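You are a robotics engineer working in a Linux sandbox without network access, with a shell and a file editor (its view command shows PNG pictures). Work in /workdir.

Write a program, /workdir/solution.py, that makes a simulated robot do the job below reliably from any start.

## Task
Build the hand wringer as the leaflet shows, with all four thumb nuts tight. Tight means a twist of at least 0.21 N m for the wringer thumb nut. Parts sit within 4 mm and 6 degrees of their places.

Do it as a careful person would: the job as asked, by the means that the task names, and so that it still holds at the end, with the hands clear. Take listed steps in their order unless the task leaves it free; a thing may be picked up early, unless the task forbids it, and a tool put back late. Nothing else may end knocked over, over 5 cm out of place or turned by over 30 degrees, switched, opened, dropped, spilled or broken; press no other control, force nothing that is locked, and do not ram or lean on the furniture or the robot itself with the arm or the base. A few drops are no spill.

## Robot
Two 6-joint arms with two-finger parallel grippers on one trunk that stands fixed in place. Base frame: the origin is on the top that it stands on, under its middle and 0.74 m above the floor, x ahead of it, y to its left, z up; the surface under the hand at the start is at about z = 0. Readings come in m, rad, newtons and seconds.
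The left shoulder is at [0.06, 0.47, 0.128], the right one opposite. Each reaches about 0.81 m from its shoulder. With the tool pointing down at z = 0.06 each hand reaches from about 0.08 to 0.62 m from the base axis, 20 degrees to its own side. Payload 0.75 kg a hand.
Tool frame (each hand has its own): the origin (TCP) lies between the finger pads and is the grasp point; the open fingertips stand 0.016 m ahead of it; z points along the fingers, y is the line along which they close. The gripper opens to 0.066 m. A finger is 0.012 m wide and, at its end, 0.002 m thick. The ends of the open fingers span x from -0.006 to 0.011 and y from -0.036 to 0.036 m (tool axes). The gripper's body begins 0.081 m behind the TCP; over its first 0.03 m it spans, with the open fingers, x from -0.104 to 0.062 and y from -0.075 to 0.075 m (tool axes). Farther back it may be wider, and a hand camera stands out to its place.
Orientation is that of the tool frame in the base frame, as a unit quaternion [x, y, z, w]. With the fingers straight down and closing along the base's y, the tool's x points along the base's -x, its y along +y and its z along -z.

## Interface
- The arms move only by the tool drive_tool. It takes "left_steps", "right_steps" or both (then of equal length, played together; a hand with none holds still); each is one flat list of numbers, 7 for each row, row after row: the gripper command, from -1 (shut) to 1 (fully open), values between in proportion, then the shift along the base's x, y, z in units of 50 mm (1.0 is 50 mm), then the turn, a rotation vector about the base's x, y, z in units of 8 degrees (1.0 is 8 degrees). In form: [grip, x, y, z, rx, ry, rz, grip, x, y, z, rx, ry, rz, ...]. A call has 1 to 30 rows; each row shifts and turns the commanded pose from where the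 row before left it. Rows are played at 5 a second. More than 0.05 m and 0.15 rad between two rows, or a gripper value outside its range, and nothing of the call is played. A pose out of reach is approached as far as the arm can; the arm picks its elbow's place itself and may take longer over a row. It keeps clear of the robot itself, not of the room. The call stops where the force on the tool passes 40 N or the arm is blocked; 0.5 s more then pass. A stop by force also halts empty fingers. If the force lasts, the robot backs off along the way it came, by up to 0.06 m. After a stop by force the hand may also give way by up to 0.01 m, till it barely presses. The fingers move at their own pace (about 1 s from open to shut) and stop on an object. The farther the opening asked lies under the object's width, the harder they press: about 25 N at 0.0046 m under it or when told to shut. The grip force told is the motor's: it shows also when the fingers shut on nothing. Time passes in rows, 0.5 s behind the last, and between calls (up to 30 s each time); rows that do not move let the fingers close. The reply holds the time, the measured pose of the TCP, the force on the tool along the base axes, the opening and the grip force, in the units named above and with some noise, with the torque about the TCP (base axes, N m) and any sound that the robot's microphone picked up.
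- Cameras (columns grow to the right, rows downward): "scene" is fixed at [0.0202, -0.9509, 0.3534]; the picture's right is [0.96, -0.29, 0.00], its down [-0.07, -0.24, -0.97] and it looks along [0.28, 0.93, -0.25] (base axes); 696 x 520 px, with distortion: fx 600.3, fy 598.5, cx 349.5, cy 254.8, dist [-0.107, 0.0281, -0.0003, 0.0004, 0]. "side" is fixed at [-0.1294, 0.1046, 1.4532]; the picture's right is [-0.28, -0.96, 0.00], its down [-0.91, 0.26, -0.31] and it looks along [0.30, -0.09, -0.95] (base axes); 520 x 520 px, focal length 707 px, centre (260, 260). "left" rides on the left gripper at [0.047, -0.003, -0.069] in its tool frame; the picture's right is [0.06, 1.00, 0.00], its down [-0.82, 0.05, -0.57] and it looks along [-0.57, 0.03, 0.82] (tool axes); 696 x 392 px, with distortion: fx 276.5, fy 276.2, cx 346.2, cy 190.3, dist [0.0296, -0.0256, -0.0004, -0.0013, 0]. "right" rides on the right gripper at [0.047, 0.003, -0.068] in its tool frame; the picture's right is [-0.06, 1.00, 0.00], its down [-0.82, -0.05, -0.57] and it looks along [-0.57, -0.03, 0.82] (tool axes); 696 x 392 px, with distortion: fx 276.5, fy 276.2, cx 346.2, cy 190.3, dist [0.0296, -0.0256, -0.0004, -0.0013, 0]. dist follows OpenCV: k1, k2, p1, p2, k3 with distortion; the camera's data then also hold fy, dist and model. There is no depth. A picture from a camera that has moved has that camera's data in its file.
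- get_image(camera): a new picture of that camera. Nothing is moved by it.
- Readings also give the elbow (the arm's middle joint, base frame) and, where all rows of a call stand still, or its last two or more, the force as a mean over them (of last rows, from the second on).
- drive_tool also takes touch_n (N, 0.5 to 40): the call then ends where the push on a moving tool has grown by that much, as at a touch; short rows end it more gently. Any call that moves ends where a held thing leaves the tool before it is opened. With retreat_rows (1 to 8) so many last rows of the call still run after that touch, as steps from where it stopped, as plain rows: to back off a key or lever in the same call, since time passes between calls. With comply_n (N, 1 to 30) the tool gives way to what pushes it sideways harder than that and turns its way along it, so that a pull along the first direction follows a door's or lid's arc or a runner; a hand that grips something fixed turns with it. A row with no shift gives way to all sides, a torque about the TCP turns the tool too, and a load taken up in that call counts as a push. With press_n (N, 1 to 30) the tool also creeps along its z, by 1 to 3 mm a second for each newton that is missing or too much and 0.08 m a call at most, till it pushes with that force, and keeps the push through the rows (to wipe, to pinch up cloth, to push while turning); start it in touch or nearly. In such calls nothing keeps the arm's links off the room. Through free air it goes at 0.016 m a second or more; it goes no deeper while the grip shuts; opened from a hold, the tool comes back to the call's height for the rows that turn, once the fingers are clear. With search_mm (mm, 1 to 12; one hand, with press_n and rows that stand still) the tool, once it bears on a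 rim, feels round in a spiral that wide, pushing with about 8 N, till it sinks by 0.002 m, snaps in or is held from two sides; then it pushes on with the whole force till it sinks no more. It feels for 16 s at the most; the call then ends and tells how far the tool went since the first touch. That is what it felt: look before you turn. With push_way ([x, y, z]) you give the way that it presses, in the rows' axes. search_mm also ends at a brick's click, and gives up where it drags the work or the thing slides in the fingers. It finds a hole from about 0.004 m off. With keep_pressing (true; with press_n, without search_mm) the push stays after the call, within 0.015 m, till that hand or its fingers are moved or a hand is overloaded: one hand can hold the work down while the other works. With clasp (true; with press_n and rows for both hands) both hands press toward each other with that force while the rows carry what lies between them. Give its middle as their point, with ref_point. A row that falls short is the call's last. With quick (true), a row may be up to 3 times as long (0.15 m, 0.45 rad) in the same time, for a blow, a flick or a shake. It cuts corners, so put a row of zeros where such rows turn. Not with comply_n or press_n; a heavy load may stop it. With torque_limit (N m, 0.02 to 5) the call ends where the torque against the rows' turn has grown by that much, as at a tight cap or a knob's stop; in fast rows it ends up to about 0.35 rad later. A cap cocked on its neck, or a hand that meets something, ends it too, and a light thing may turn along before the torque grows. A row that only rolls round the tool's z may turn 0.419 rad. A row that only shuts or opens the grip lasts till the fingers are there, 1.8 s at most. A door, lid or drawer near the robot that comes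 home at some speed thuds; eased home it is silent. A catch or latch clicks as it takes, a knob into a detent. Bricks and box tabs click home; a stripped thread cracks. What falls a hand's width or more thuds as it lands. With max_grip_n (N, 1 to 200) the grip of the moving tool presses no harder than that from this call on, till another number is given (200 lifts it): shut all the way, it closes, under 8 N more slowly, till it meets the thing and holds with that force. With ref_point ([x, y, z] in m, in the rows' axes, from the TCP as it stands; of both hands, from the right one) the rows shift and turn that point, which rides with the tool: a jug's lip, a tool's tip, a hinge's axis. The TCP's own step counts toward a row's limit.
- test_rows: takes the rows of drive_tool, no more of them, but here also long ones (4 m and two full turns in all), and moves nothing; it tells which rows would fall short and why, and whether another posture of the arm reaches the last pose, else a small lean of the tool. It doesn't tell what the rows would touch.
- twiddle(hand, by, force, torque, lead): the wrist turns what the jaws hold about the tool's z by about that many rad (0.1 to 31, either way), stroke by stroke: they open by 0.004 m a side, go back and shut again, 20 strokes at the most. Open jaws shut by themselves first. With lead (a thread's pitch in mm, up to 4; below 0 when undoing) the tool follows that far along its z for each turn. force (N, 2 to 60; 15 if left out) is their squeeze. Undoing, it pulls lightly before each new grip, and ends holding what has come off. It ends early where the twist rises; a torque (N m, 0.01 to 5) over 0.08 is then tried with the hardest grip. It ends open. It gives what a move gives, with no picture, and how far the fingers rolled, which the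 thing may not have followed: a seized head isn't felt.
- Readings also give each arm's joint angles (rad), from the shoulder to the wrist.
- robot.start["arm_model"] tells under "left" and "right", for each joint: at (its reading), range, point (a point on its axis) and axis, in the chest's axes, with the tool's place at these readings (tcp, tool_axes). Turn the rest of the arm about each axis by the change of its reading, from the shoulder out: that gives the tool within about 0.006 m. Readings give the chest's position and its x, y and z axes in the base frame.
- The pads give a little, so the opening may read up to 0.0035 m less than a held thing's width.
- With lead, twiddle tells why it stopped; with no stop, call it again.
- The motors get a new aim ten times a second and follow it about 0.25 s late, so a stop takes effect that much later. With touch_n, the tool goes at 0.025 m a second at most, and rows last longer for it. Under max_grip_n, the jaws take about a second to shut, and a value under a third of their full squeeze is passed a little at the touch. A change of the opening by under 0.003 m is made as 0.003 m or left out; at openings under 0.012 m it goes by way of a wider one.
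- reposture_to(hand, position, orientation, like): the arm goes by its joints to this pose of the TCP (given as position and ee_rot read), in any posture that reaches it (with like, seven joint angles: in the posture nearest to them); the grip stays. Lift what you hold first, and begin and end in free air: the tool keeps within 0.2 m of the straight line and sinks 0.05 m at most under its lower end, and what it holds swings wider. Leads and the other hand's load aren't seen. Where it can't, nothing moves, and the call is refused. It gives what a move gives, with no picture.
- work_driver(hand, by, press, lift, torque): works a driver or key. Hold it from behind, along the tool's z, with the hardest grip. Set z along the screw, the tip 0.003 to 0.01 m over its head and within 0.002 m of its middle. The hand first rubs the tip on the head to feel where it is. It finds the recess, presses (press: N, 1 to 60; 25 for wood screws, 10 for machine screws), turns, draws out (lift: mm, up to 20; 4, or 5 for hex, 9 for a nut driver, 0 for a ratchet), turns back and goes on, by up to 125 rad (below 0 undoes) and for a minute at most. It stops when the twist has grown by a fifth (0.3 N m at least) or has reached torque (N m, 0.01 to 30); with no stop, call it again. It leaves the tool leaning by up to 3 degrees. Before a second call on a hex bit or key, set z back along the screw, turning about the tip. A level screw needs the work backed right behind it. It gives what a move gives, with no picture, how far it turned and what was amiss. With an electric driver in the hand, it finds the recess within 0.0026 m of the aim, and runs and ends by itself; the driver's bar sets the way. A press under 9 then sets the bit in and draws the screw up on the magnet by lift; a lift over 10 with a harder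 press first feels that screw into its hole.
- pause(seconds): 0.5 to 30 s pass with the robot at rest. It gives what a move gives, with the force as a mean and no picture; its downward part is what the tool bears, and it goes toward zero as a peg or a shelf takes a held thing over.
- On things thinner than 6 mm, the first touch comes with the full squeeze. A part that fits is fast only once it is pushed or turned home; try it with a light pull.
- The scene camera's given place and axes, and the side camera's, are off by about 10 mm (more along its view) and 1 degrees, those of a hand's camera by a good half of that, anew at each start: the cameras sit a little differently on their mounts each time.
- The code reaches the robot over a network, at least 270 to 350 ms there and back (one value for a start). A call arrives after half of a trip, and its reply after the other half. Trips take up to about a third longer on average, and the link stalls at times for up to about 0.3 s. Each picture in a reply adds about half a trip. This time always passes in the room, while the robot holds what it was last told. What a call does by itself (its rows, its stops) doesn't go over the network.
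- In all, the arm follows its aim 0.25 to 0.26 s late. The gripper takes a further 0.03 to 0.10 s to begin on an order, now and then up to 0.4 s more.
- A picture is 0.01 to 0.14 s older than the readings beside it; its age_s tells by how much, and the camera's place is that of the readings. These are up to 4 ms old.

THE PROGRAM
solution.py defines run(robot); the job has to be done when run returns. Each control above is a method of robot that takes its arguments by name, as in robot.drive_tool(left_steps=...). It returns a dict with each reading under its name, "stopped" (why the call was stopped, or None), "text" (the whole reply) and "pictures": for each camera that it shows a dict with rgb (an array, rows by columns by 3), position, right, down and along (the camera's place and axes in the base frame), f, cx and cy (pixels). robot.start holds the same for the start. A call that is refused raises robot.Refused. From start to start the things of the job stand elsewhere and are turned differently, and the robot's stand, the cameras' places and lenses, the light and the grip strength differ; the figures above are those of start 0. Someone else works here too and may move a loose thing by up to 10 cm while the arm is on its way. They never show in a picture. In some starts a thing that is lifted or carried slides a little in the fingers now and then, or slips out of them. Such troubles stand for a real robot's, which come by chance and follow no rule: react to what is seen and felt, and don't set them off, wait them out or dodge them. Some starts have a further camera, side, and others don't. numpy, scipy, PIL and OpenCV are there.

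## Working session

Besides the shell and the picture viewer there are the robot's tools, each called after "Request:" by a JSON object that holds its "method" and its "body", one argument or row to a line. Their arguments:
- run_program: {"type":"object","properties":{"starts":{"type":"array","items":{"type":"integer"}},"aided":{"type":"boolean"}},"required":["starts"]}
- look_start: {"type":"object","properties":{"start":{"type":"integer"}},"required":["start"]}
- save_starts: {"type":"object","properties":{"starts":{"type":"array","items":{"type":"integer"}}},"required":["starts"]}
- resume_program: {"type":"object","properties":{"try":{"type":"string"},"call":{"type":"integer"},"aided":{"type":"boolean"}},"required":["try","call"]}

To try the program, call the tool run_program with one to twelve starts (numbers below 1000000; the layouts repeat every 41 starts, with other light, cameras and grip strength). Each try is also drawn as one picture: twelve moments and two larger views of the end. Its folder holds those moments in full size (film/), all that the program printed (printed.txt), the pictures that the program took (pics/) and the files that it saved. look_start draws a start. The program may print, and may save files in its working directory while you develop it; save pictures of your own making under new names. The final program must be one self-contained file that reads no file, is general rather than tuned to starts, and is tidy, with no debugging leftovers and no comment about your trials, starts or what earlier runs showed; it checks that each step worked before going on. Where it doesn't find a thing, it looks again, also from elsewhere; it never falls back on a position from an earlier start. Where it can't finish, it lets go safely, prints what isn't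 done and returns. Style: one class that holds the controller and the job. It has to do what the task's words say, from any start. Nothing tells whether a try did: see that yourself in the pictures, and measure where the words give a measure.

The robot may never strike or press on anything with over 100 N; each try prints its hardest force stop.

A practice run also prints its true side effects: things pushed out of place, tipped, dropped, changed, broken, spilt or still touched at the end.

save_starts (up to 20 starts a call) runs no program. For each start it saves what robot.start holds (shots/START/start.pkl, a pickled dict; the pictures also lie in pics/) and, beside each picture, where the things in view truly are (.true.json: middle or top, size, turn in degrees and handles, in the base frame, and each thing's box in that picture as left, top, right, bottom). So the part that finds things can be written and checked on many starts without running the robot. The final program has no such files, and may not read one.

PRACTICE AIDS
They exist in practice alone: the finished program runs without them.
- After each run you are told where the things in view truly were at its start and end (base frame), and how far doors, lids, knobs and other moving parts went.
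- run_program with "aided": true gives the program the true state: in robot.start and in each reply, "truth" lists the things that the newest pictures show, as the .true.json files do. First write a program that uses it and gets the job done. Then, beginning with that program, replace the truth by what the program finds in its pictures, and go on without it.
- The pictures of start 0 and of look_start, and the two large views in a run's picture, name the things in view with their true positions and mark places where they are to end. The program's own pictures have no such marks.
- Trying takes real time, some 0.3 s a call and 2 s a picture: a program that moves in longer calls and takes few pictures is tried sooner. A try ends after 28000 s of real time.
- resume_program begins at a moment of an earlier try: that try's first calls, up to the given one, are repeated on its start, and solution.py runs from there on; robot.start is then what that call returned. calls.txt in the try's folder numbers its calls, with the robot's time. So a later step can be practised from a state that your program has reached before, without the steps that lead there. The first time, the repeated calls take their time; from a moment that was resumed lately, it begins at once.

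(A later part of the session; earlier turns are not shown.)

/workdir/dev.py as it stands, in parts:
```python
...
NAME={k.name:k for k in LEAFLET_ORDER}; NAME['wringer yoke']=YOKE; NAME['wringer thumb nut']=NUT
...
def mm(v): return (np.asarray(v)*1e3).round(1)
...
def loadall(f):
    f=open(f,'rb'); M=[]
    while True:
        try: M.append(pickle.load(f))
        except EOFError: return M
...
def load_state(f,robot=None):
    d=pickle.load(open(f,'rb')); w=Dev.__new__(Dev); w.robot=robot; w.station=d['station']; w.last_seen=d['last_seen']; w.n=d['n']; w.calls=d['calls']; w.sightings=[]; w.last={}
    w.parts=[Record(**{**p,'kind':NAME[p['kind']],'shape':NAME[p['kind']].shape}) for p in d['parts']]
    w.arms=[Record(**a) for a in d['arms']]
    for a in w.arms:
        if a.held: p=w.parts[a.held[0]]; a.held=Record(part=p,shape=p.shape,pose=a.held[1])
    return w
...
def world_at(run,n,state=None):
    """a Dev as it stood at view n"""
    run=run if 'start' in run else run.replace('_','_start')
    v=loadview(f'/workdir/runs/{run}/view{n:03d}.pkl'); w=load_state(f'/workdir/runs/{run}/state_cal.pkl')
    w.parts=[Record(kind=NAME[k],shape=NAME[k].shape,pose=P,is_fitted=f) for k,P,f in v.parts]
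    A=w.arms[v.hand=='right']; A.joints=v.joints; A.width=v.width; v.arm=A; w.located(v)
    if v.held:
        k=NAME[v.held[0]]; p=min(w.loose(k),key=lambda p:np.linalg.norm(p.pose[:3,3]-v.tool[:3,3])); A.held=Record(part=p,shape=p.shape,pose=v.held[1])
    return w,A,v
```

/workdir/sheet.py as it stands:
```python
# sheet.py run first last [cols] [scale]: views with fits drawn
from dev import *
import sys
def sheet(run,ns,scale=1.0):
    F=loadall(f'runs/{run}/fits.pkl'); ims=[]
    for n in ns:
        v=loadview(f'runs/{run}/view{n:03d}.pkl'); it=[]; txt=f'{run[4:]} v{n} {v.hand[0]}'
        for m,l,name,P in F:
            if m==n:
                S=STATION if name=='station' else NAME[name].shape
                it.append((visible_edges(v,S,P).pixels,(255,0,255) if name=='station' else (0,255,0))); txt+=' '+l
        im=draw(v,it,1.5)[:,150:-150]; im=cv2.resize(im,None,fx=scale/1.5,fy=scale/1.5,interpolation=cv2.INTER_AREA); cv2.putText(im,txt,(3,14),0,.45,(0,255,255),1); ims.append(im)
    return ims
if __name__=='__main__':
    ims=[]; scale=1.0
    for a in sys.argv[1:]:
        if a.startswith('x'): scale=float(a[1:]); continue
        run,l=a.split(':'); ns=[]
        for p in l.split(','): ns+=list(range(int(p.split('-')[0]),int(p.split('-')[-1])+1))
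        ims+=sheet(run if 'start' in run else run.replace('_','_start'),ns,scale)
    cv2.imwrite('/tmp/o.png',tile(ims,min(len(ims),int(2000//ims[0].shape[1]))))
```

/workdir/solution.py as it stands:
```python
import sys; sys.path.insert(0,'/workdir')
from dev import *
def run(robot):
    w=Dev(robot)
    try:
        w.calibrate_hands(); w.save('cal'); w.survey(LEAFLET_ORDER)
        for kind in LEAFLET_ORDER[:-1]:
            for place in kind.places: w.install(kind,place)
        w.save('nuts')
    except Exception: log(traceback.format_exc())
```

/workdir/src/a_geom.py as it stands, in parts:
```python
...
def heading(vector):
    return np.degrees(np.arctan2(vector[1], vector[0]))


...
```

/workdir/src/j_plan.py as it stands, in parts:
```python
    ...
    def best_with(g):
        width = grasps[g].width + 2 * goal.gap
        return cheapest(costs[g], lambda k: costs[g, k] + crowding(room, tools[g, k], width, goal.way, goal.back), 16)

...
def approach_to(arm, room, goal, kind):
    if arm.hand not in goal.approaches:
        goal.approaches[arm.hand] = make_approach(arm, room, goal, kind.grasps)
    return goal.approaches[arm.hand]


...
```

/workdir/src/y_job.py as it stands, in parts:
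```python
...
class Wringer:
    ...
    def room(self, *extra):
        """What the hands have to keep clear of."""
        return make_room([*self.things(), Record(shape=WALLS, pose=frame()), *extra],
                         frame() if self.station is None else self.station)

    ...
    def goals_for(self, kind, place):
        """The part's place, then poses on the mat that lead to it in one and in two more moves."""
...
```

```bash
cd /workdir; for s in 8 20 23; do echo == $s; sed -n '/STATE drip0/,$p' runs/012_start$s/log.txt | grep -v '^  File\|^    [a-z~^ ]*[~^a-z(]' | grep -v '^     ' | head -40; done; echo; sed -n '/STATE drip0/,$p' runs/012_start9/log.txt | grep -v '^     ' | head -120
```

```text
== 8
STATE drip0 call 41 t 121 cpu 55
 plan drip pan right cost 1.23 [230.1  -0.9  19.2] up [-0.02 -0.01  1.  ] lean 8 w3 cpu 2.1
  examine v20 drip pan True 0.69 [0.7 0.1 2.5] [ 1.7  4.  -0.2]
  confirm v21 drip pan True 0.42 [ 0.  -0.1 -0.6] [ 0.  -0.  -0.2]
  grip v22 0.39 share 0.31 [0.2 0.3 0. ] [0.1 0.1 0.2]
 SETBACK the drip pan cannot be put anywhere with this grip
Traceback (most recent call last):
vis.Setback: the drip pan cannot be put anywhere with this grip

During handling of the above exception, another exception occurred:

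Traceback (most recent call last):
RuntimeError: held

== 20
STATE drip0 call 42 t 116 cpu 57
 plan drip pan right cost 1.22 [228.1  50.2  20.4] up [ 0.01 -0.01  1.  ] lean 7 w3 cpu 1.7
  examine v20 drip pan True 0.64 [-3.2 -1.6 -1.9] [ 0.7 -0.2  0.1]
  confirm v21 drip pan True 0.53 [-0.2  0.1 -0.1] [ 0.1 -0.1 -0.1]
  grip v22 0.48 share 0.30 [ 0.4  0.8 -0.7] [-0.   0.3  0.2]
 SETBACK the drip pan cannot be put anywhere with this grip
Traceback (most recent call last):
vis.Setback: the drip pan cannot be put anywhere with this grip

During handling of the above exception, another exception occurred:

Traceback (most recent call last):
RuntimeError: held

== 23
STATE drip0 call 42 t 127 cpu 57
 plan drip pan left cost 1.21 [210.7  42.9  20.1] up [0.03 0.03 1.  ] lean 6 w3 cpu 2.5
  examine v20 drip pan True 0.70 [-0.   1.5  0.3] [-5.6  1.6  0.2]
  confirm v21 drip pan True 0.41 [-0.2  0.7  0.1] [-0.  -0.3  0.2]
  grip v22 0.39 share 0.31 [ 0.6 -0.7  1.2] [-0.3 -0.1  0. ]
  grip v23 0.45 share 0.31 [4.8 0.5 7.1] [-0.   1.3  0. ]
  aim v23 [1.2 0.2 0.4] [-0.1  0.1 -0.1] lean 9 off [-26.1 -11.   10.7]
  entry [-0.2 -0.2  0.3] [ 0.  -0.5 -0. ]
  grip v24 0.44 share 0.32 [-0.1  0.  -0.2] [-0.2 -0.6 -0.2]
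  grip v25 0.35 share 0.32 [-0.3  0.2 -0.2] [ 0.  -0.6 -0.5]
  lowered False [ 1.9 -0.9 17. ] [-1.6 -0.2  0.5]
  grip v26 0.33 share 0.33 [-0.3 -0.1 -0.6] [-0.  -0.8 -0.1]
  aim v26 [ 1.5 -0.1 -0.2] [-0.1  0.1 -0.1] lean 7 off [-25.9 -14.5  20.6]
  entry [-0.2  0.5 -1.5] [-0.3  0.2  0.4]
  grip v27 0.36 share 0.33 [-0.  -0.2 -0.2] [ 0.  -1.1  0. ]
  grip v28 0.35 share 0.33 [-0.2  0.2  0. ] [ 0.1 -0.4  0.1]
  lowered False [ 2.1 -0.3 18.5] [-1.3 -0.7 -0.2]
  grip v29 0.35 share 0.33 [-0.3 -0.  -0.4] [ 0.1 -0.2 -0.2]
  aim v29 [0.8 0.3 0.8] [-0.2 -0.   0. ] lean 5 off [-51.  -12.7  -0.2]
  entry [-0.1 -0.6  0.4] [-0.1 -0.1 -0.2]
  grip v30 0.39 share 0.33 [-0.  -0.1  0.5] [ 0.2 -0.5  0.1]
  grip v31 0.37 share 0.33 [-0.5  0.  -0.1] [ 0.2 -0.9  0. ]
  lowered False [ 2.2 -1.6 17.5] [-2.1 -0.3  0.1]
  grip v32 0.35 share 0.33 [-0.5  0.  -0.3] [ 0.2 -0.6 -0. ]
  aim v32 [0.6 0.4 0.7] [-0.2 -0.1  0. ] lean 3 off [-50.9 -14.7   1.3]
  entry [ 0.1  0.6 -1.6] [ 0.2  0.  -0.2]
  grip v33 0.38 share 0.33 [-0.1 -0.1 -0.7] [ 0.1 -0.9  0.1]
  lowered False [ 0.6 -0.3 38.2] [-0.9 -0.  -0.2]
  grip v34 0.38 share 0.33 [-0.5  0.  -0.8] [ 0.1 -0.5 -0. ]
  aim v34 [0.4 0.5 0.9] [-0.2 -0.1  0. ] lean 2 off [-51.2 -15.2   1.2]
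  entry [-0.1  0.3  0.2] [-0.1 -0.4  0.1]
  grip v35 0.41 share 0.33 [ 0.  -0.1 -0.8] [-0.  -0.7  0.1]
  grip v36 0.44 share 0.34 [0.3 0.1 0.7] [ 0.1 -0.8 -0.5]
  lowered False [ 2.1 -3.  24.2] [-2.6 -0.6  0.5]
 SETBACK the drip pan does not go into its place
Traceback (most recent call last):
vis.Setback: the drip pan does not go into its place

During handling of the above exception, another exception occurred:


STATE drip0 call 45 t 138 cpu 60
 plan drip pan left cost 1.22 [195.5  94.8  18.4] up [0.05 0.   1.  ] lean 8 w3 cpu 2.2
  examine v21 drip pan True 0.69 [-0.1  0.4  0.3] [-0.2 -0.  -0. ]
  confirm v22 drip pan True 0.49 [0.2 0.3 0.2] [-0.  -0.2 -0.1]
  grip v23 0.39 share 0.32 [0.5 0.2 0.2] [-0.3  0.1  0.3]
  grip v24 0.41 share 0.32 [ 0.9 -0.3 -0.3] [-0.5 -0.2 -0.1]
  aim v24 [0.4 0.6 0.2] [-0.1  0.  -0.1] lean 8 off [-51.6 -14.9  -0.5]
  entry [-0.1 -1.   1. ] [ 0.   0.1 -0. ]
  grip v25 0.44 share 0.32 [ 0.7 -0.   0.1] [-0.3  0.  -0.2]
  grip v26 0.43 share 0.32 [-0.5  0.1 -0.3] [-0.1  0.3 -0.1]
  lowered False [ 1.2 -1.4  3.5] [-0.2 -0.5  0.3]
  grip v27 0.43 share 0.32 [ 0.8 -0.   0.5] [-0.3 -0.4  0.3]
  aim v27 [-0.1  0.9  0. ] [-0.1 -0.  -0.1] lean 8 off [-49.9 -15.6  -0.6]
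  entry [ 0.5 -0.2  0.3] [-0.2 -0.4  0.2]
  grip v28 0.36 share 0.32 [0.2 0.1 0.3] [-0.1  1.4 -0. ]
  lowered False [-0.3  0.1 37.6] [ 1.4 -0.1 -0.1]
  grip v29 0.38 share 0.32 [ 0.6 -0.   0.1] [-0.2  0.3  0.4]
  aim v29 [ 0.2  0.8 -0.1] [-0.2 -0.  -0.1] lean 10 off [-49.5 -15.2   0.8]
  entry [ 0.4 -0.3  0.4] [-0.2 -0.5 -0. ]
  grip v30 0.45 share 0.32 [-0.6 -0.1  1. ] [ 0.1 -0.1 -0.1]
  grip v31 0.44 share 0.32 [-0.3  0.3 -0.1] [-0.1  0.1  0. ]
  lowered True [ 0.1 -1.   0.3] [-0.2 -0.1 -0. ]
STATE drive0 call 95 t 258 cpu 67
 plan drive roller left cost 0.52 [327.  341.1  51.3] up [ 0.12 -0.02  0.99] lean 11 w40 cpu 0.1
  examine v32 drive roller True 0.76 [-0.7 -1.  -0.9] [0.3 0.  0.2]
  confirm v33 drive roller True 0.65 [0.  1.  0.2] [ 0.7 -0.  -0.2]
  grip v34 0.65 share 0.60 [-1.8  0.5 -0.3] [0.  0.2 0.1]
  grip v35 0.63 share 0.60 [ 0. -0. -0.] [-0.  0. -0.]
  aim v35 [-0.9  0.8 -0.2] [-0.   0.1 -0. ] lean 17 off [ 1.4 -2.5 -1. ]
  entry [-0.8 -0.3  0.6] [0.1 0.3 0. ]
  grip v36 0.64 share 0.59 [ 0.   0.  -0.1] [0.  0.3 0.1]
  grip v37 0.63 share 0.59 [ 0.  -0.  -0.1] [0.  0.3 0. ]
  lowered True [-0.2 -0.1  1.2] [ 0.4 -0.1  0. ]
STATE tall0 call 119 t 310 cpu 69
 plan tall bearing block right cost 3.85 [ 437.1 -151.5   29.3] up [0. 0. 1.] lean 7 w20 cpu 0.8
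  examine v38 tall bearing block True 0.93 [-2.   0.4 -0.4] [-0.2  0.   0.1]
  grip v39 0.79 share 0.81 [ 0.2 -0.4 -0.5] [-0.2  0.1 -0. ]
  relay to [231.4 -10.8  29.3] up [0. 0. 1.] lean 7
  grip v40 0.77 share 0.81 [ 0.   0.1 -0.2] [-0.3  0.2  0. ]
  examine v41 tall bearing block True 0.89 [ 0.5 -0.2  1. ] [1.2 0.  0. ]
 plan tall bearing block left cost 0.77 [232.2 -11.2  30.3] up [ 0.02 -0.    1.  ] lean 1 w20 cpu 0.1
  examine v42 tall bearing block True 0.94 [-1.1  1.4 -0.9] [-1.3  0.1 -0.1]
  grip v43 0.71 share 0.87 [-1.5  0.4 -0.2] [-0.  -0.1  0.4]
  grip v44 0.70 share 0.87 [0.1 0.1 0.1] [-0.1 -0.   0. ]
  aim v44 [ 0.3 -0.7  0.1] [ 0.  -0.2 -0.2] lean 0 off [ -1.8 -23.7   5.5]
  entry [-0.3 -0.1  0.4] [ 0.1  0.2 -0.2]
  grip v45 0.72 share 0.87 [-0.  -0.1 -0. ] [0.2 0.  0. ]
  lowered False [ -0.2   0.4 110.5] [-0.7 -0.1  0.4]
  grip v46 0.72 share 0.87 [0. 0. 0.] [-0.1  0.  -0. ]
  aim v46 [-0.2 -0.8 -0. ] [-0.  -0.2 -0.1] lean 0 off [  0.3 -24.1  -0.2]
  entry [-0.   0.1 -0.6] [-0.   0.1  0.1]
  grip v47 0.73 share 0.87 [ 0.  -0.1  0. ] [0.2 0.  0. ]
  grip v48 0.48 share 0.87 [0.  0.1 0.1] [-0.3  0.  -0.1]
  lowered True [-1.1 -0.5  1. ] [0.2 0.2 0.3]
STATE tall1 call 162 t 404 cpu 75
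 plan tall bearing block right cost 1.34 [ 507.2 -357.1   29.6] up [-0.01 -0.01  1.  ] lean 23 w20 cpu 0.4
  examine v49 tall bearing block True 0.83 [-1.   0.1 -0.8] [-0.7 -0.1  0.1]
  grip v50 0.73 share 0.61 [-1.1 -0.4 -0.4] [-0.5 -1.6 -0.2]
  grip v51 0.82 share 0.62 [-0.1  0.  -0.1] [-0.1 -0.5 -0.3]
  aim v51 [0.7 0.4 0.1] [-0.   0.1 -0.1] lean 25 off [-2.3 26.7 -0.3]
  entry [-0.3 -0.5 -0.7] [-0.3  0.  -0.4]
  grip v52 0.75 share 0.62 [-0.  -0.   0.1] [0.  0.1 0. ]
  grip v53 0.75 share 0.62 [0. 0. 0.] [0.  0.  0.1]
  lowered True [-0.5  1.6  1.2] [ 0.2 -0.2  0.4]
STATE pressure0 call 183 t 453 cpu 77
 plan pressure roller left cost 0.33 [246.7 341.3  51.1] up [ 0.01 -0.01  1.  ] lean 15 w40 cpu 0.1
  examine v54 pressure roller True 0.68 [-0.3 -0.9 -0.3] [-0.3 -0.  -0.1]
  confirm v55 pressure roller True 0.78 [0.2 1.3 0.7] [ 0.4 -0.   0. ]
  grip v56 0.73 share 0.45 [-1.2  0.4  0.1] [-0.   0.4  0.1]
  grip v57 0.79 share 0.45 [ 0.  -0.   0.1] [ 0.  -0.1 -0. ]
  aim v57 [-0.1 -0.8  0. ] [ 0.  -0.1  0.1] lean 15 off [ 0.2 -1.6 -4. ]
  entry [-1.4  0.1 -0.7] [ 0.1  0.2 -0.1]
  grip v58 0.80 share 0.44 [ 0.3  0.  -0.1] [ 0.  -1.4 -0.1]
  lowered False [ 0.  -1.1  7.1] [1.4 0.1 0.1]
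  grip v59 0.82 share 0.44 [-0.2 -0.   0.1] [ 0. -0. -0.]
  aim v59 [-0.  -1.3  0.2] [ 0.1 -0.2  0.2] lean 16 off [ 0.7  1.2 -1.3]
  entry [ 0.2 -0.   0.5] [ 0.2 -0.2  0.1]
  grip v60 0.84 share 0.43 [ 0.2  0.  -0.1] [-0.  -0.1  0. ]
  grip v61 0.89 share 0.43 [ 0.2 -0.  -0.1] [ 0.  -0.2 -0. ]
  lowered True [-1.3 -1.4  0.4] [-0.1  0.1 -0.1]
STATE short0 call 218 t 530 cpu 81
 SETBACK no hand can get at a short bearing block
 SETBACK no hand can get at a short bearing block
 SETBACK no hand can get at a short bearing block
 SETBACK no hand can get at a short bearing block
 SETBACK no hand can get at a short bearing block
 SETBACK no hand can get at a short bearing block
 SETBACK no hand can get at a short bearing block
 SETBACK no hand can get at a short bearing block
 SETBACK no hand can get at a short bearing block
 SETBACK no hand can get at a short bearing block
 SETBACK no hand can get at a short bearing block
 SETBACK no hand can get at a short bearing block
 SETBACK no hand can get at a short bearing block
 SETBACK no hand can get at a short bearing block
Traceback (most recent call last):
  File "solution.py", line 8, in run
    for place in kind.places: w.install(kind,place)
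  File "/workdir/dev.py", line 76, in install
    self.save('%s%d'%(kind.name.split()[0],sum(p.kind is kind and p.is_fitted for p in self.parts))); super().install(kind,place)
  File "/workdir/src/y_job.py", line 440, in install
    raise Setback(f'the {kind.name} could not be fitted')
vis.Setback: the short bearing block could not be fitted
```

```bash
cd /workdir; python sheet.py x1.3 012_23:20,21,22,23,24,25 012_9:24,26,31; cat > t11.py <<'E'
from dev import *
w=load_state('runs/012_start9/state_short0.pkl'); k=SHORT_BLOCK; room=w.room()
for place in k.places:
  for i,g in enumerate(w.goals_for(k,place)):
    print(i,len(g.poses))
    if i==0:
        for A in w.arms:
            ap=approach_to(A,room,g,k); c=ap.costs.min(1); o=np.argsort(c)[:12]; print(A.hand,np.isfinite(c).sum(),[(j,round(c[j],2),round(ap.best_with(j)[0],2)) for j in o])
E
python t11.py
```

```text
0 2
left 234 [(np.int64(366), np.float64(0.1), inf), (np.int64(193), np.float64(0.1), inf), (np.int64(195), np.float64(0.1), np.float64(0.5)), (np.int64(368), np.float64(0.1), np.float64(0.5)), (np.int64(197), np.float64(0.1), np.float64(0.17)), (np.int64(370), np.float64(0.1), np.float64(0.17)), (np.int64(13), np.float64(0.11), inf), (np.int64(6), np.float64(0.11), inf), (np.int64(361), np.float64(0.12), inf), (np.int64(363), np.float64(0.12), inf), (np.int64(365), np.float64(0.12), np.float64(0.31)), (np.int64(182), np.float64(0.12), inf)]
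right 0 [(np.int64(0), np.float64(inf), inf), (np.int64(1), np.float64(inf), inf), (np.int64(2), np.float64(inf), inf), (np.int64(3), np.float64(inf), inf), (np.int64(4), np.float64(inf), inf), (np.int64(5), np.float64(inf), inf), (np.int64(6), np.float64(inf), inf), (np.int64(7), np.float64(inf), inf), (np.int64(8), np.float64(inf), inf), (np.int64(9), np.float64(inf), inf), (np.int64(10), np.float64(inf), inf), (np.int64(11), np.float64(inf), inf)]
0 2
left 18 [(np.int64(433), np.float64(1.18), np.float64(1.52)), (np.int64(246), np.float64(1.18), np.float64(1.52)), (np.int64(435), np.float64(1.19), np.float64(1.19)), (np.int64(248), np.float64(1.19), np.float64(1.19)), (np.int64(250), np.float64(1.2), np.float64(1.2)), (np.int64(437), np.float64(1.2), np.float64(1.2)), (np.int64(66), np.float64(1.88), inf), (np.int64(73), np.float64(1.88), inf), (np.int64(68), np.float64(1.89), inf), (np.int64(75), np.float64(1.89), inf), (np.int64(77), np.float64(1.9), inf), (np.int64(70), np.float64(1.9), inf)]
right 190 [(np.int64(385), np.float64(0.19), inf), (np.int64(198), np.float64(0.19), inf), (np.int64(200), np.float64(0.19), np.float64(0.58)), (np.int64(387), np.float64(0.19), np.float64(0.58)), (np.int64(389), np.float64(0.19), np.float64(0.19)), (np.int64(202), np.float64(0.19), np.float64(0.19)), (np.int64(25), np.float64(0.24), inf), (np.int64(18), np.float64(0.24), inf), (np.int64(210), np.float64(0.25), inf), (np.int64(397), np.float64(0.25), inf), (np.int64(212), np.float64(0.25), np.float64(0.42)), (np.int64(399), np.float64(0.25), np.float64(0.42))]
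1 126
2 180
3 180
```

View /tmp/o.png

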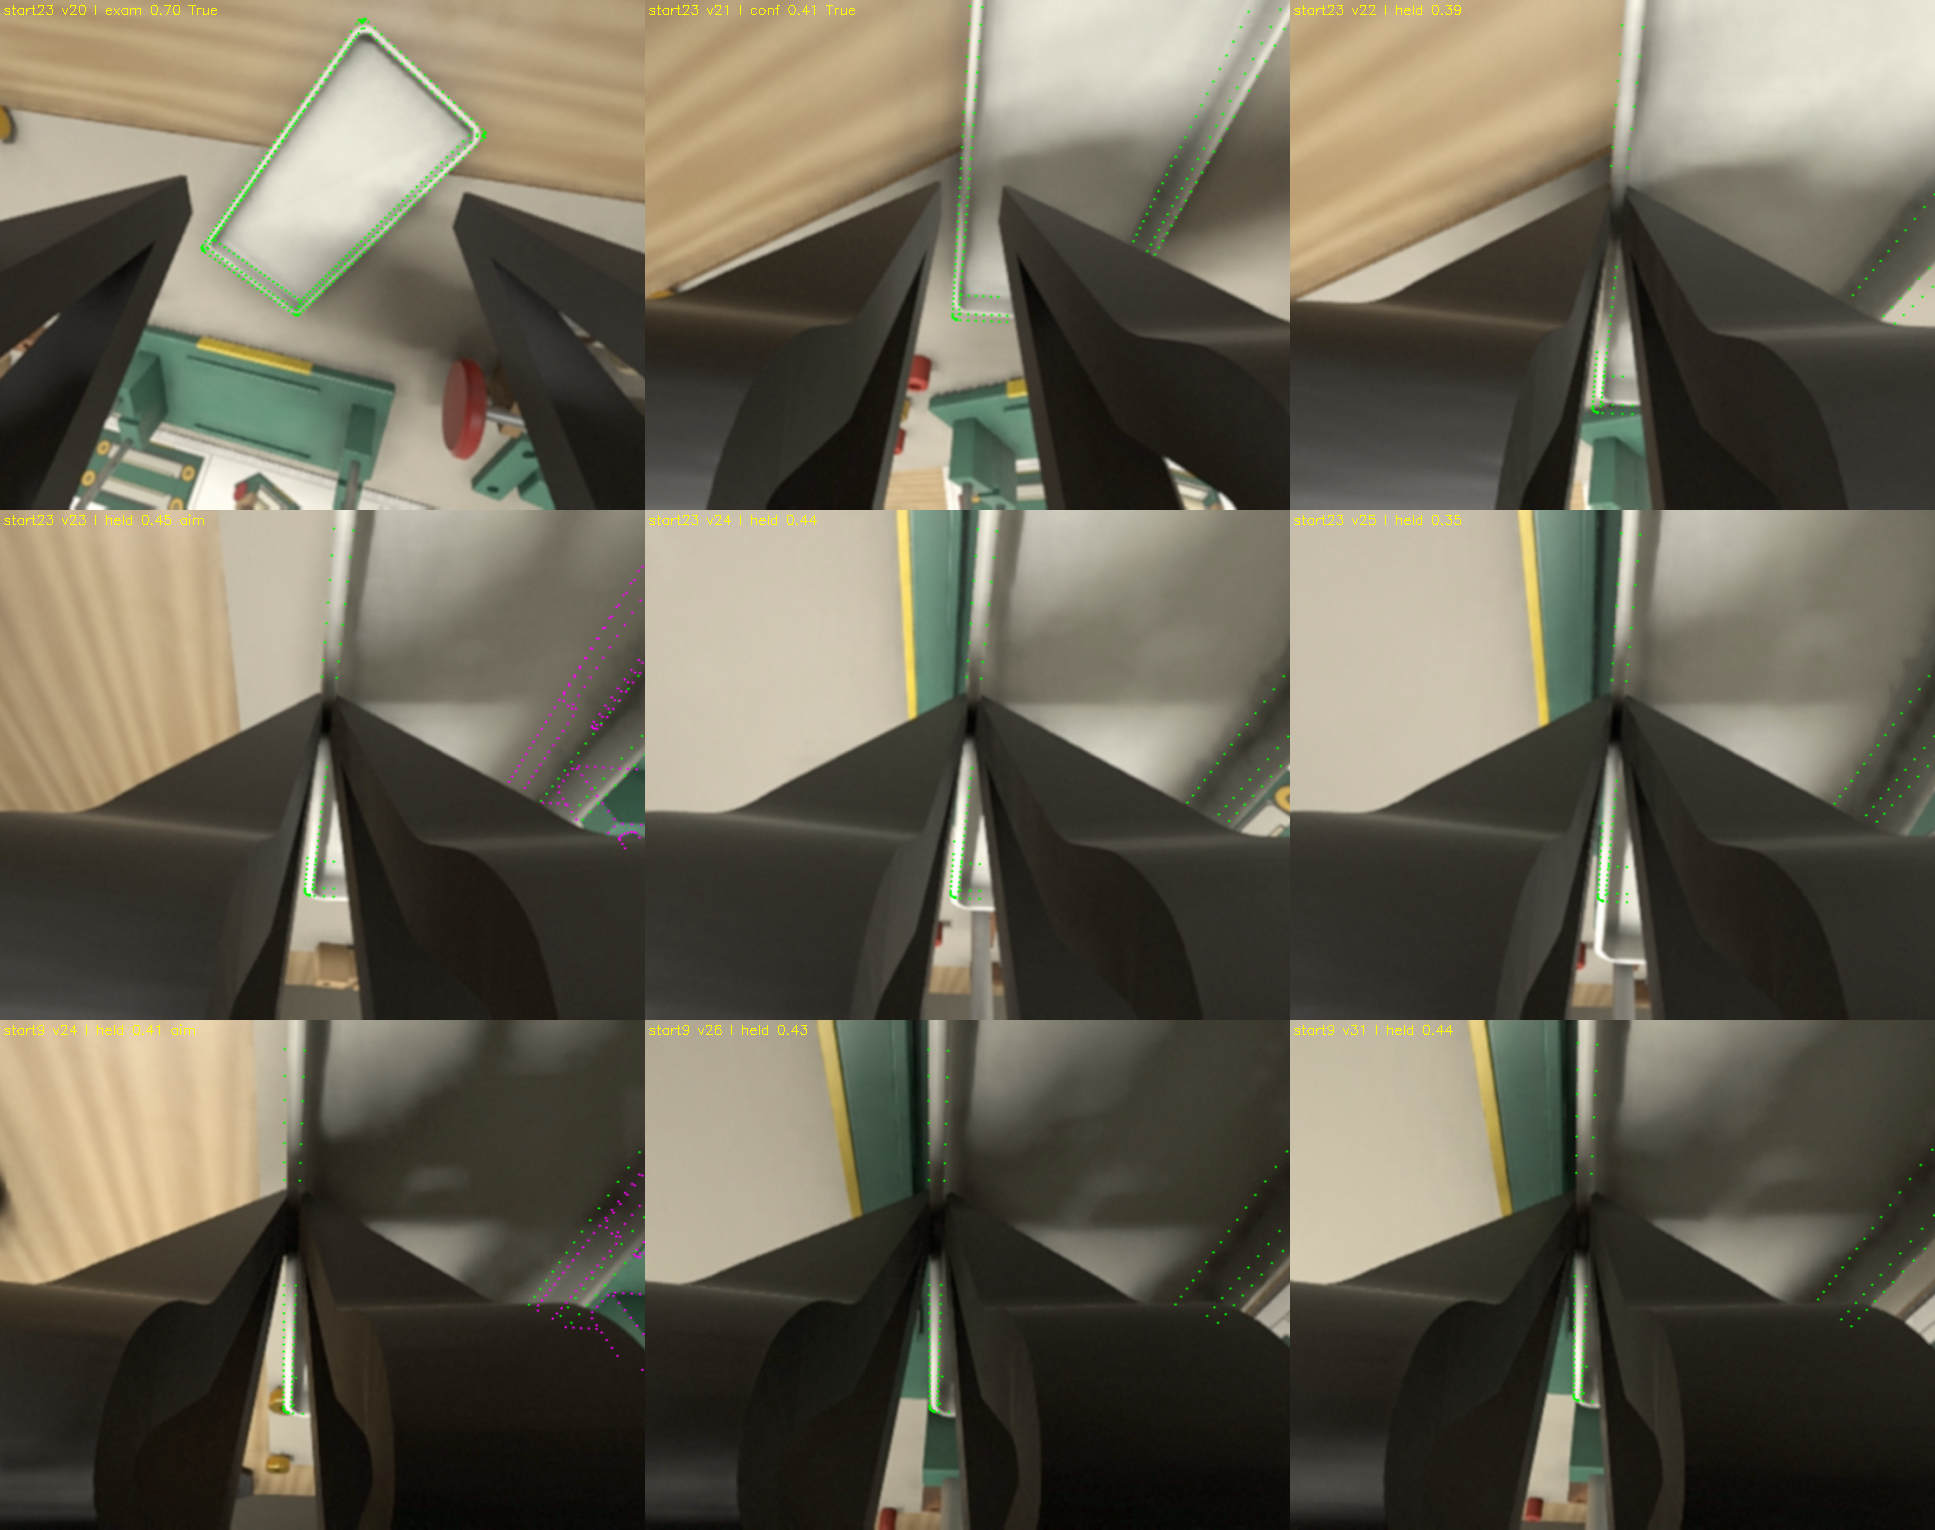

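```bash
cd /workdir; cat > tr.py <<'E'
# tr.py run views... : believed held pose vs truth
from dev import *
import sys
run=sys.argv[1].replace('_','_start')
F=loadall(f'runs/{run}/fits.pkl')
for n in map(int,sys.argv[2:]):
    d=pickle.load(open(f'runs/{run}/view{n:03d}.pkl','rb'))
    for m,l,name,P in F:
        if m==n and name!='station':
            T=[t for t in d['truth'] if NAME.get(t['name']) is NAME[name]]
            if T:
                t=min(T,key=lambda t:np.linalg.norm(np.array(t['centre'])-P[:3,3])); print(n,l,name,mm(P[:3,3]),'yaw %.1f'%heading(P[:,0]),'truth',{k:t[k] for k in t if k not in('name','box')})
        elif m==n: print(n,'station',mm(P[:3,3]),'%.2f'%heading(P[:,0]),'cal',mm(d['station'][:3,3]),'%.2f'%heading(d['station'][:,0]))
E
python tr.py 012_9 26 31 37 44 45 46 47 48 52 53 58 61; python tr.py 012_23 21 22 23 24 25; python sheet.py x1.3 012_9:44,45,47,48,51,52; sed -n '/aim v44/,/lowered True/p' runs/012_start9/log.txt
```

```text
26 held 0.43 drip pan [423.6  49.6  35.3] yaw 0.3 truth {'centre': [0.427, 0.051, 0.037], 'size': [0.172, 0.085, 0.017], 'yaw': -89.0, 'tilt': 2, 'foot_top_z': [0.026, 0.047]}
31 held 0.44 drip pan [422.7  50.1  32.1] yaw -0.1 truth {'centre': [0.425, 0.051, 0.033], 'size': [0.172, 0.085, 0.017], 'yaw': -90.0, 'tilt': 2, 'foot_top_z': [0.023, 0.043]}
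37 held 0.63 drive roller [421.   51.1  65. ] yaw -0.0 truth {'centre': [0.423, 0.038, 0.064], 'size': [0.25, 0.062, 0.062], 'yaw': -90.0, 'tilt': 20, 'foot_top_z': [0.025, 0.104]}
44 held 0.70 tall bearing block [420.4 122.9 217.4] yaw -179.9 truth {'centre': [0.423, 0.124, 0.218], 'size': [0.02, 0.08, 0.041], 'yaw': 90.0, 'tilt': 0, 'foot_top_z': [0.197, 0.238]}
44 station [421.6  48.5   9.1] -0.23 cal [421.4  49.1   9. ] -0.03
45 held 0.72 tall bearing block [421.8 147.2 195.8] yaw -179.8 truth {'centre': [0.425, 0.148, 0.196], 'size': [0.02, 0.08, 0.041], 'yaw': 90.0, 'tilt': 1, 'foot_top_z': [0.175, 0.217]}
46 held 0.72 tall bearing block [421.4 122.4 211.4] yaw 180.0 truth {'centre': [0.424, 0.123, 0.212], 'size': [0.02, 0.08, 0.041], 'yaw': 90.0, 'tilt': 0, 'foot_top_z': [0.191, 0.232]}
46 station [421.3  48.4   9. ] -0.17 cal [421.4  49.1   9. ] -0.03
47 held 0.73 tall bearing block [421.  146.6 193.1] yaw -180.0 truth {'centre': [0.424, 0.148, 0.193], 'size': [0.02, 0.08, 0.041], 'yaw': 90.0, 'tilt': 0, 'foot_top_z': [0.173, 0.213]}
48 held 0.48 tall bearing block [420.5 146.6  85.3] yaw -179.8 truth {'centre': [0.423, 0.147, 0.086], 'size': [0.02, 0.08, 0.041], 'yaw': 90.0, 'tilt': 0, 'foot_top_z': [0.065, 0.106]}
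52 held 0.75 tall bearing block [422.1 -49.1 191.4] yaw -179.7 truth {'centre': [0.422, -0.048, 0.191], 'size': [0.02, 0.08, 0.041], 'yaw': -90.0, 'tilt': 1, 'foot_top_z': [0.17, 0.212]}
53 held 0.75 tall bearing block [422.  -48.4  86.4] yaw -179.7 truth {'centre': [0.423, -0.048, 0.086], 'size': [0.02, 0.08, 0.041], 'yaw': -90.0, 'tilt': 1, 'foot_top_z': [0.065, 0.107]}
58 held 0.80 pressure roller [422.4  46.8 112.8] yaw -179.8 truth {'centre': [0.425, 0.051, 0.112], 'size': [0.224, 0.04, 0.04], 'yaw': 90.0, 'tilt': 11, 'foot_top_z': [0.086, 0.138]}
61 held 0.89 pressure roller [421.4  45.7 106.4] yaw -179.9 truth {'centre': [0.424, 0.05, 0.105], 'size': [0.224, 0.04, 0.04], 'yaw': 90.0, 'tilt': 11, 'foot_top_z': [0.082, 0.129]}
21 conf 0.41 True drip pan [210.5  45.1  20.6] yaw 56.8 truth {'centre': [0.21, 0.046, 0.018], 'size': [0.172, 0.085, 0.017], 'yaw': 147.0, 'tilt': 0, 'foot_top_z': [0.009, 0.026]}
22 held 0.39 drip pan [213.1  47.7  53.2] yaw 56.8 truth {'centre': [0.212, 0.049, 0.049], 'size': [0.172, 0.085, 0.017], 'yaw': 148.0, 'tilt': 3, 'foot_top_z': [0.038, 0.06]}
23 held 0.45 drip pan [275.7 -15.2  98.2] yaw -0.9 truth {'centre': [0.273, -0.017, 0.098], 'size': [0.172, 0.085, 0.017], 'yaw': 90.0, 'tilt': 3, 'foot_top_z': [0.085, 0.111]}
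23 station [425.6  -4.8   9.4] -1.04 cal [424.4  -5.    9. ] -0.99
24 held 0.44 drip pan [426.3  -7.5  69.7] yaw -0.9 truth {'centre': [0.424, -0.008, 0.071], 'size': [0.172, 0.085, 0.017], 'yaw': 90.0, 'tilt': 2, 'foot_top_z': [0.059, 0.082]}
25 held 0.35 drip pan [428.6  -8.2  49.4] yaw -0.6 truth {'centre': [0.426, -0.009, 0.054], 'size': [0.172, 0.085, 0.017], 'yaw': 90.0, 'tilt': 15, 'foot_top_z': [0.023, 0.085]}
  aim v44 [ 0.3 -0.7  0.1] [ 0.  -0.2 -0.2] lean 0 off [ -1.8 -23.7   5.5]
     l t=372 #145 n4 err [ 0.7 -1.3 -1.8] [-1.6  2.3  2.3  1.7 -7.4 -6.3] [ 11.  -10.7   4.8] w19.2 
     l t=375 #146 n5 err [ 0.  -0.6 -1.6] [-2.1  1.9  2.1  3.2 -2.8  3.1] [ 9.2 -7.8  3. ] w19.2 
     l t=377 #147 n6 err [-0.3 -0.2  0.4] [-0.2  2.5 -5.6 -1.   6.   2.5] [10.8 -9.6  4.2] w19.2 
  entry [-0.3 -0.1  0.4] [ 0.1  0.2 -0.2]
     l t=379 #148 n4 err [-0.3  0.6  4.9] [ 2.4 -7.7 -4.  -4.4  3.4 -5.4] [ 9.6 -7.9  6. ] w19.2 
     view 45
  grip v45 0.72 share 0.87 [-0.  -0.1 -0. ] [0.2 0.  0. ]
  lowered False [ -0.2   0.4 110.5] [-0.7 -0.1  0.4]
     l t=381 #150 n1 err [-0.5  0.7 -0.5] [ 1.1 -3.5  7.3 -1.6 -3.1 -3.8] [-8.5  9.7 -6. ] w19.2 
     l t=382 #151 n3 err [-0.2 -0.3 -1. ] [-0.1  3.  -1.6 -1.5  2.2 -4.7] [-9.3  7.8 -6.5] w19.2 
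     l t=384 #152 n4 err [-0.1  0.2 -0.2] [-0.7 -3.6  7.2  2.1 -5.2 -0.7] [-10.5  11.3  -6.5] w19.2 
     view 46
  grip v46 0.72 share 0.87 [0. 0. 0.] [-0.1  0.  -0. ]
  aim v46 [-0.2 -0.8 -0. ] [-0.  -0.2 -0.1] lean 0 off [  0.3 -24.1  -0.2]
     l t=387 #154 n4 err [ 0.9 -0.3  0.4] [ 1.7  3.  -6.4 -2.   1.7 -2.2] [ 11.1 -10.4   3.9] w19.2 
     l t=389 #155 n5 err [ 0.2 -0.3  1. ] [-1.5 -2.3  0.3  3.4 -2.9  7.1] [ 10.1 -11.3   3.3] w19.2 
     l t=391 #156 n6 err [ 0.   0.1 -0.6] [ 1.   0.3  1.4 -1.9 -0.6 -1.1] [11.5 -9.6  4.1] w19.2 
  entry [-0.   0.1 -0.6] [-0.   0.1  0.1]
     l t=393 #157 n3 err [-0.1 -0.2  1.9] [ 1.6 -0.2 -6.2 -4.9  4.8 -0.8] [ 9.4 -7.5  3.6] w19.2 
     view 47
  grip v47 0.73 share 0.87 [ 0.  -0.1  0. ] [0.2 0.  0. ]
     l t=398 #159 n19 err [-1.1 -0.5  2.5] [-1.3 -2.6 -4.3 -2.5  8.4 -4.2] [ 2.7 -0.9  7.6] w19.2 
     view 48
  grip v48 0.48 share 0.87 [0.  0.1 0.1] [-0.3  0.  -0.1]
  lowered True [-1.1 -0.5  1. ] [0.2 0.2 0.3]
```

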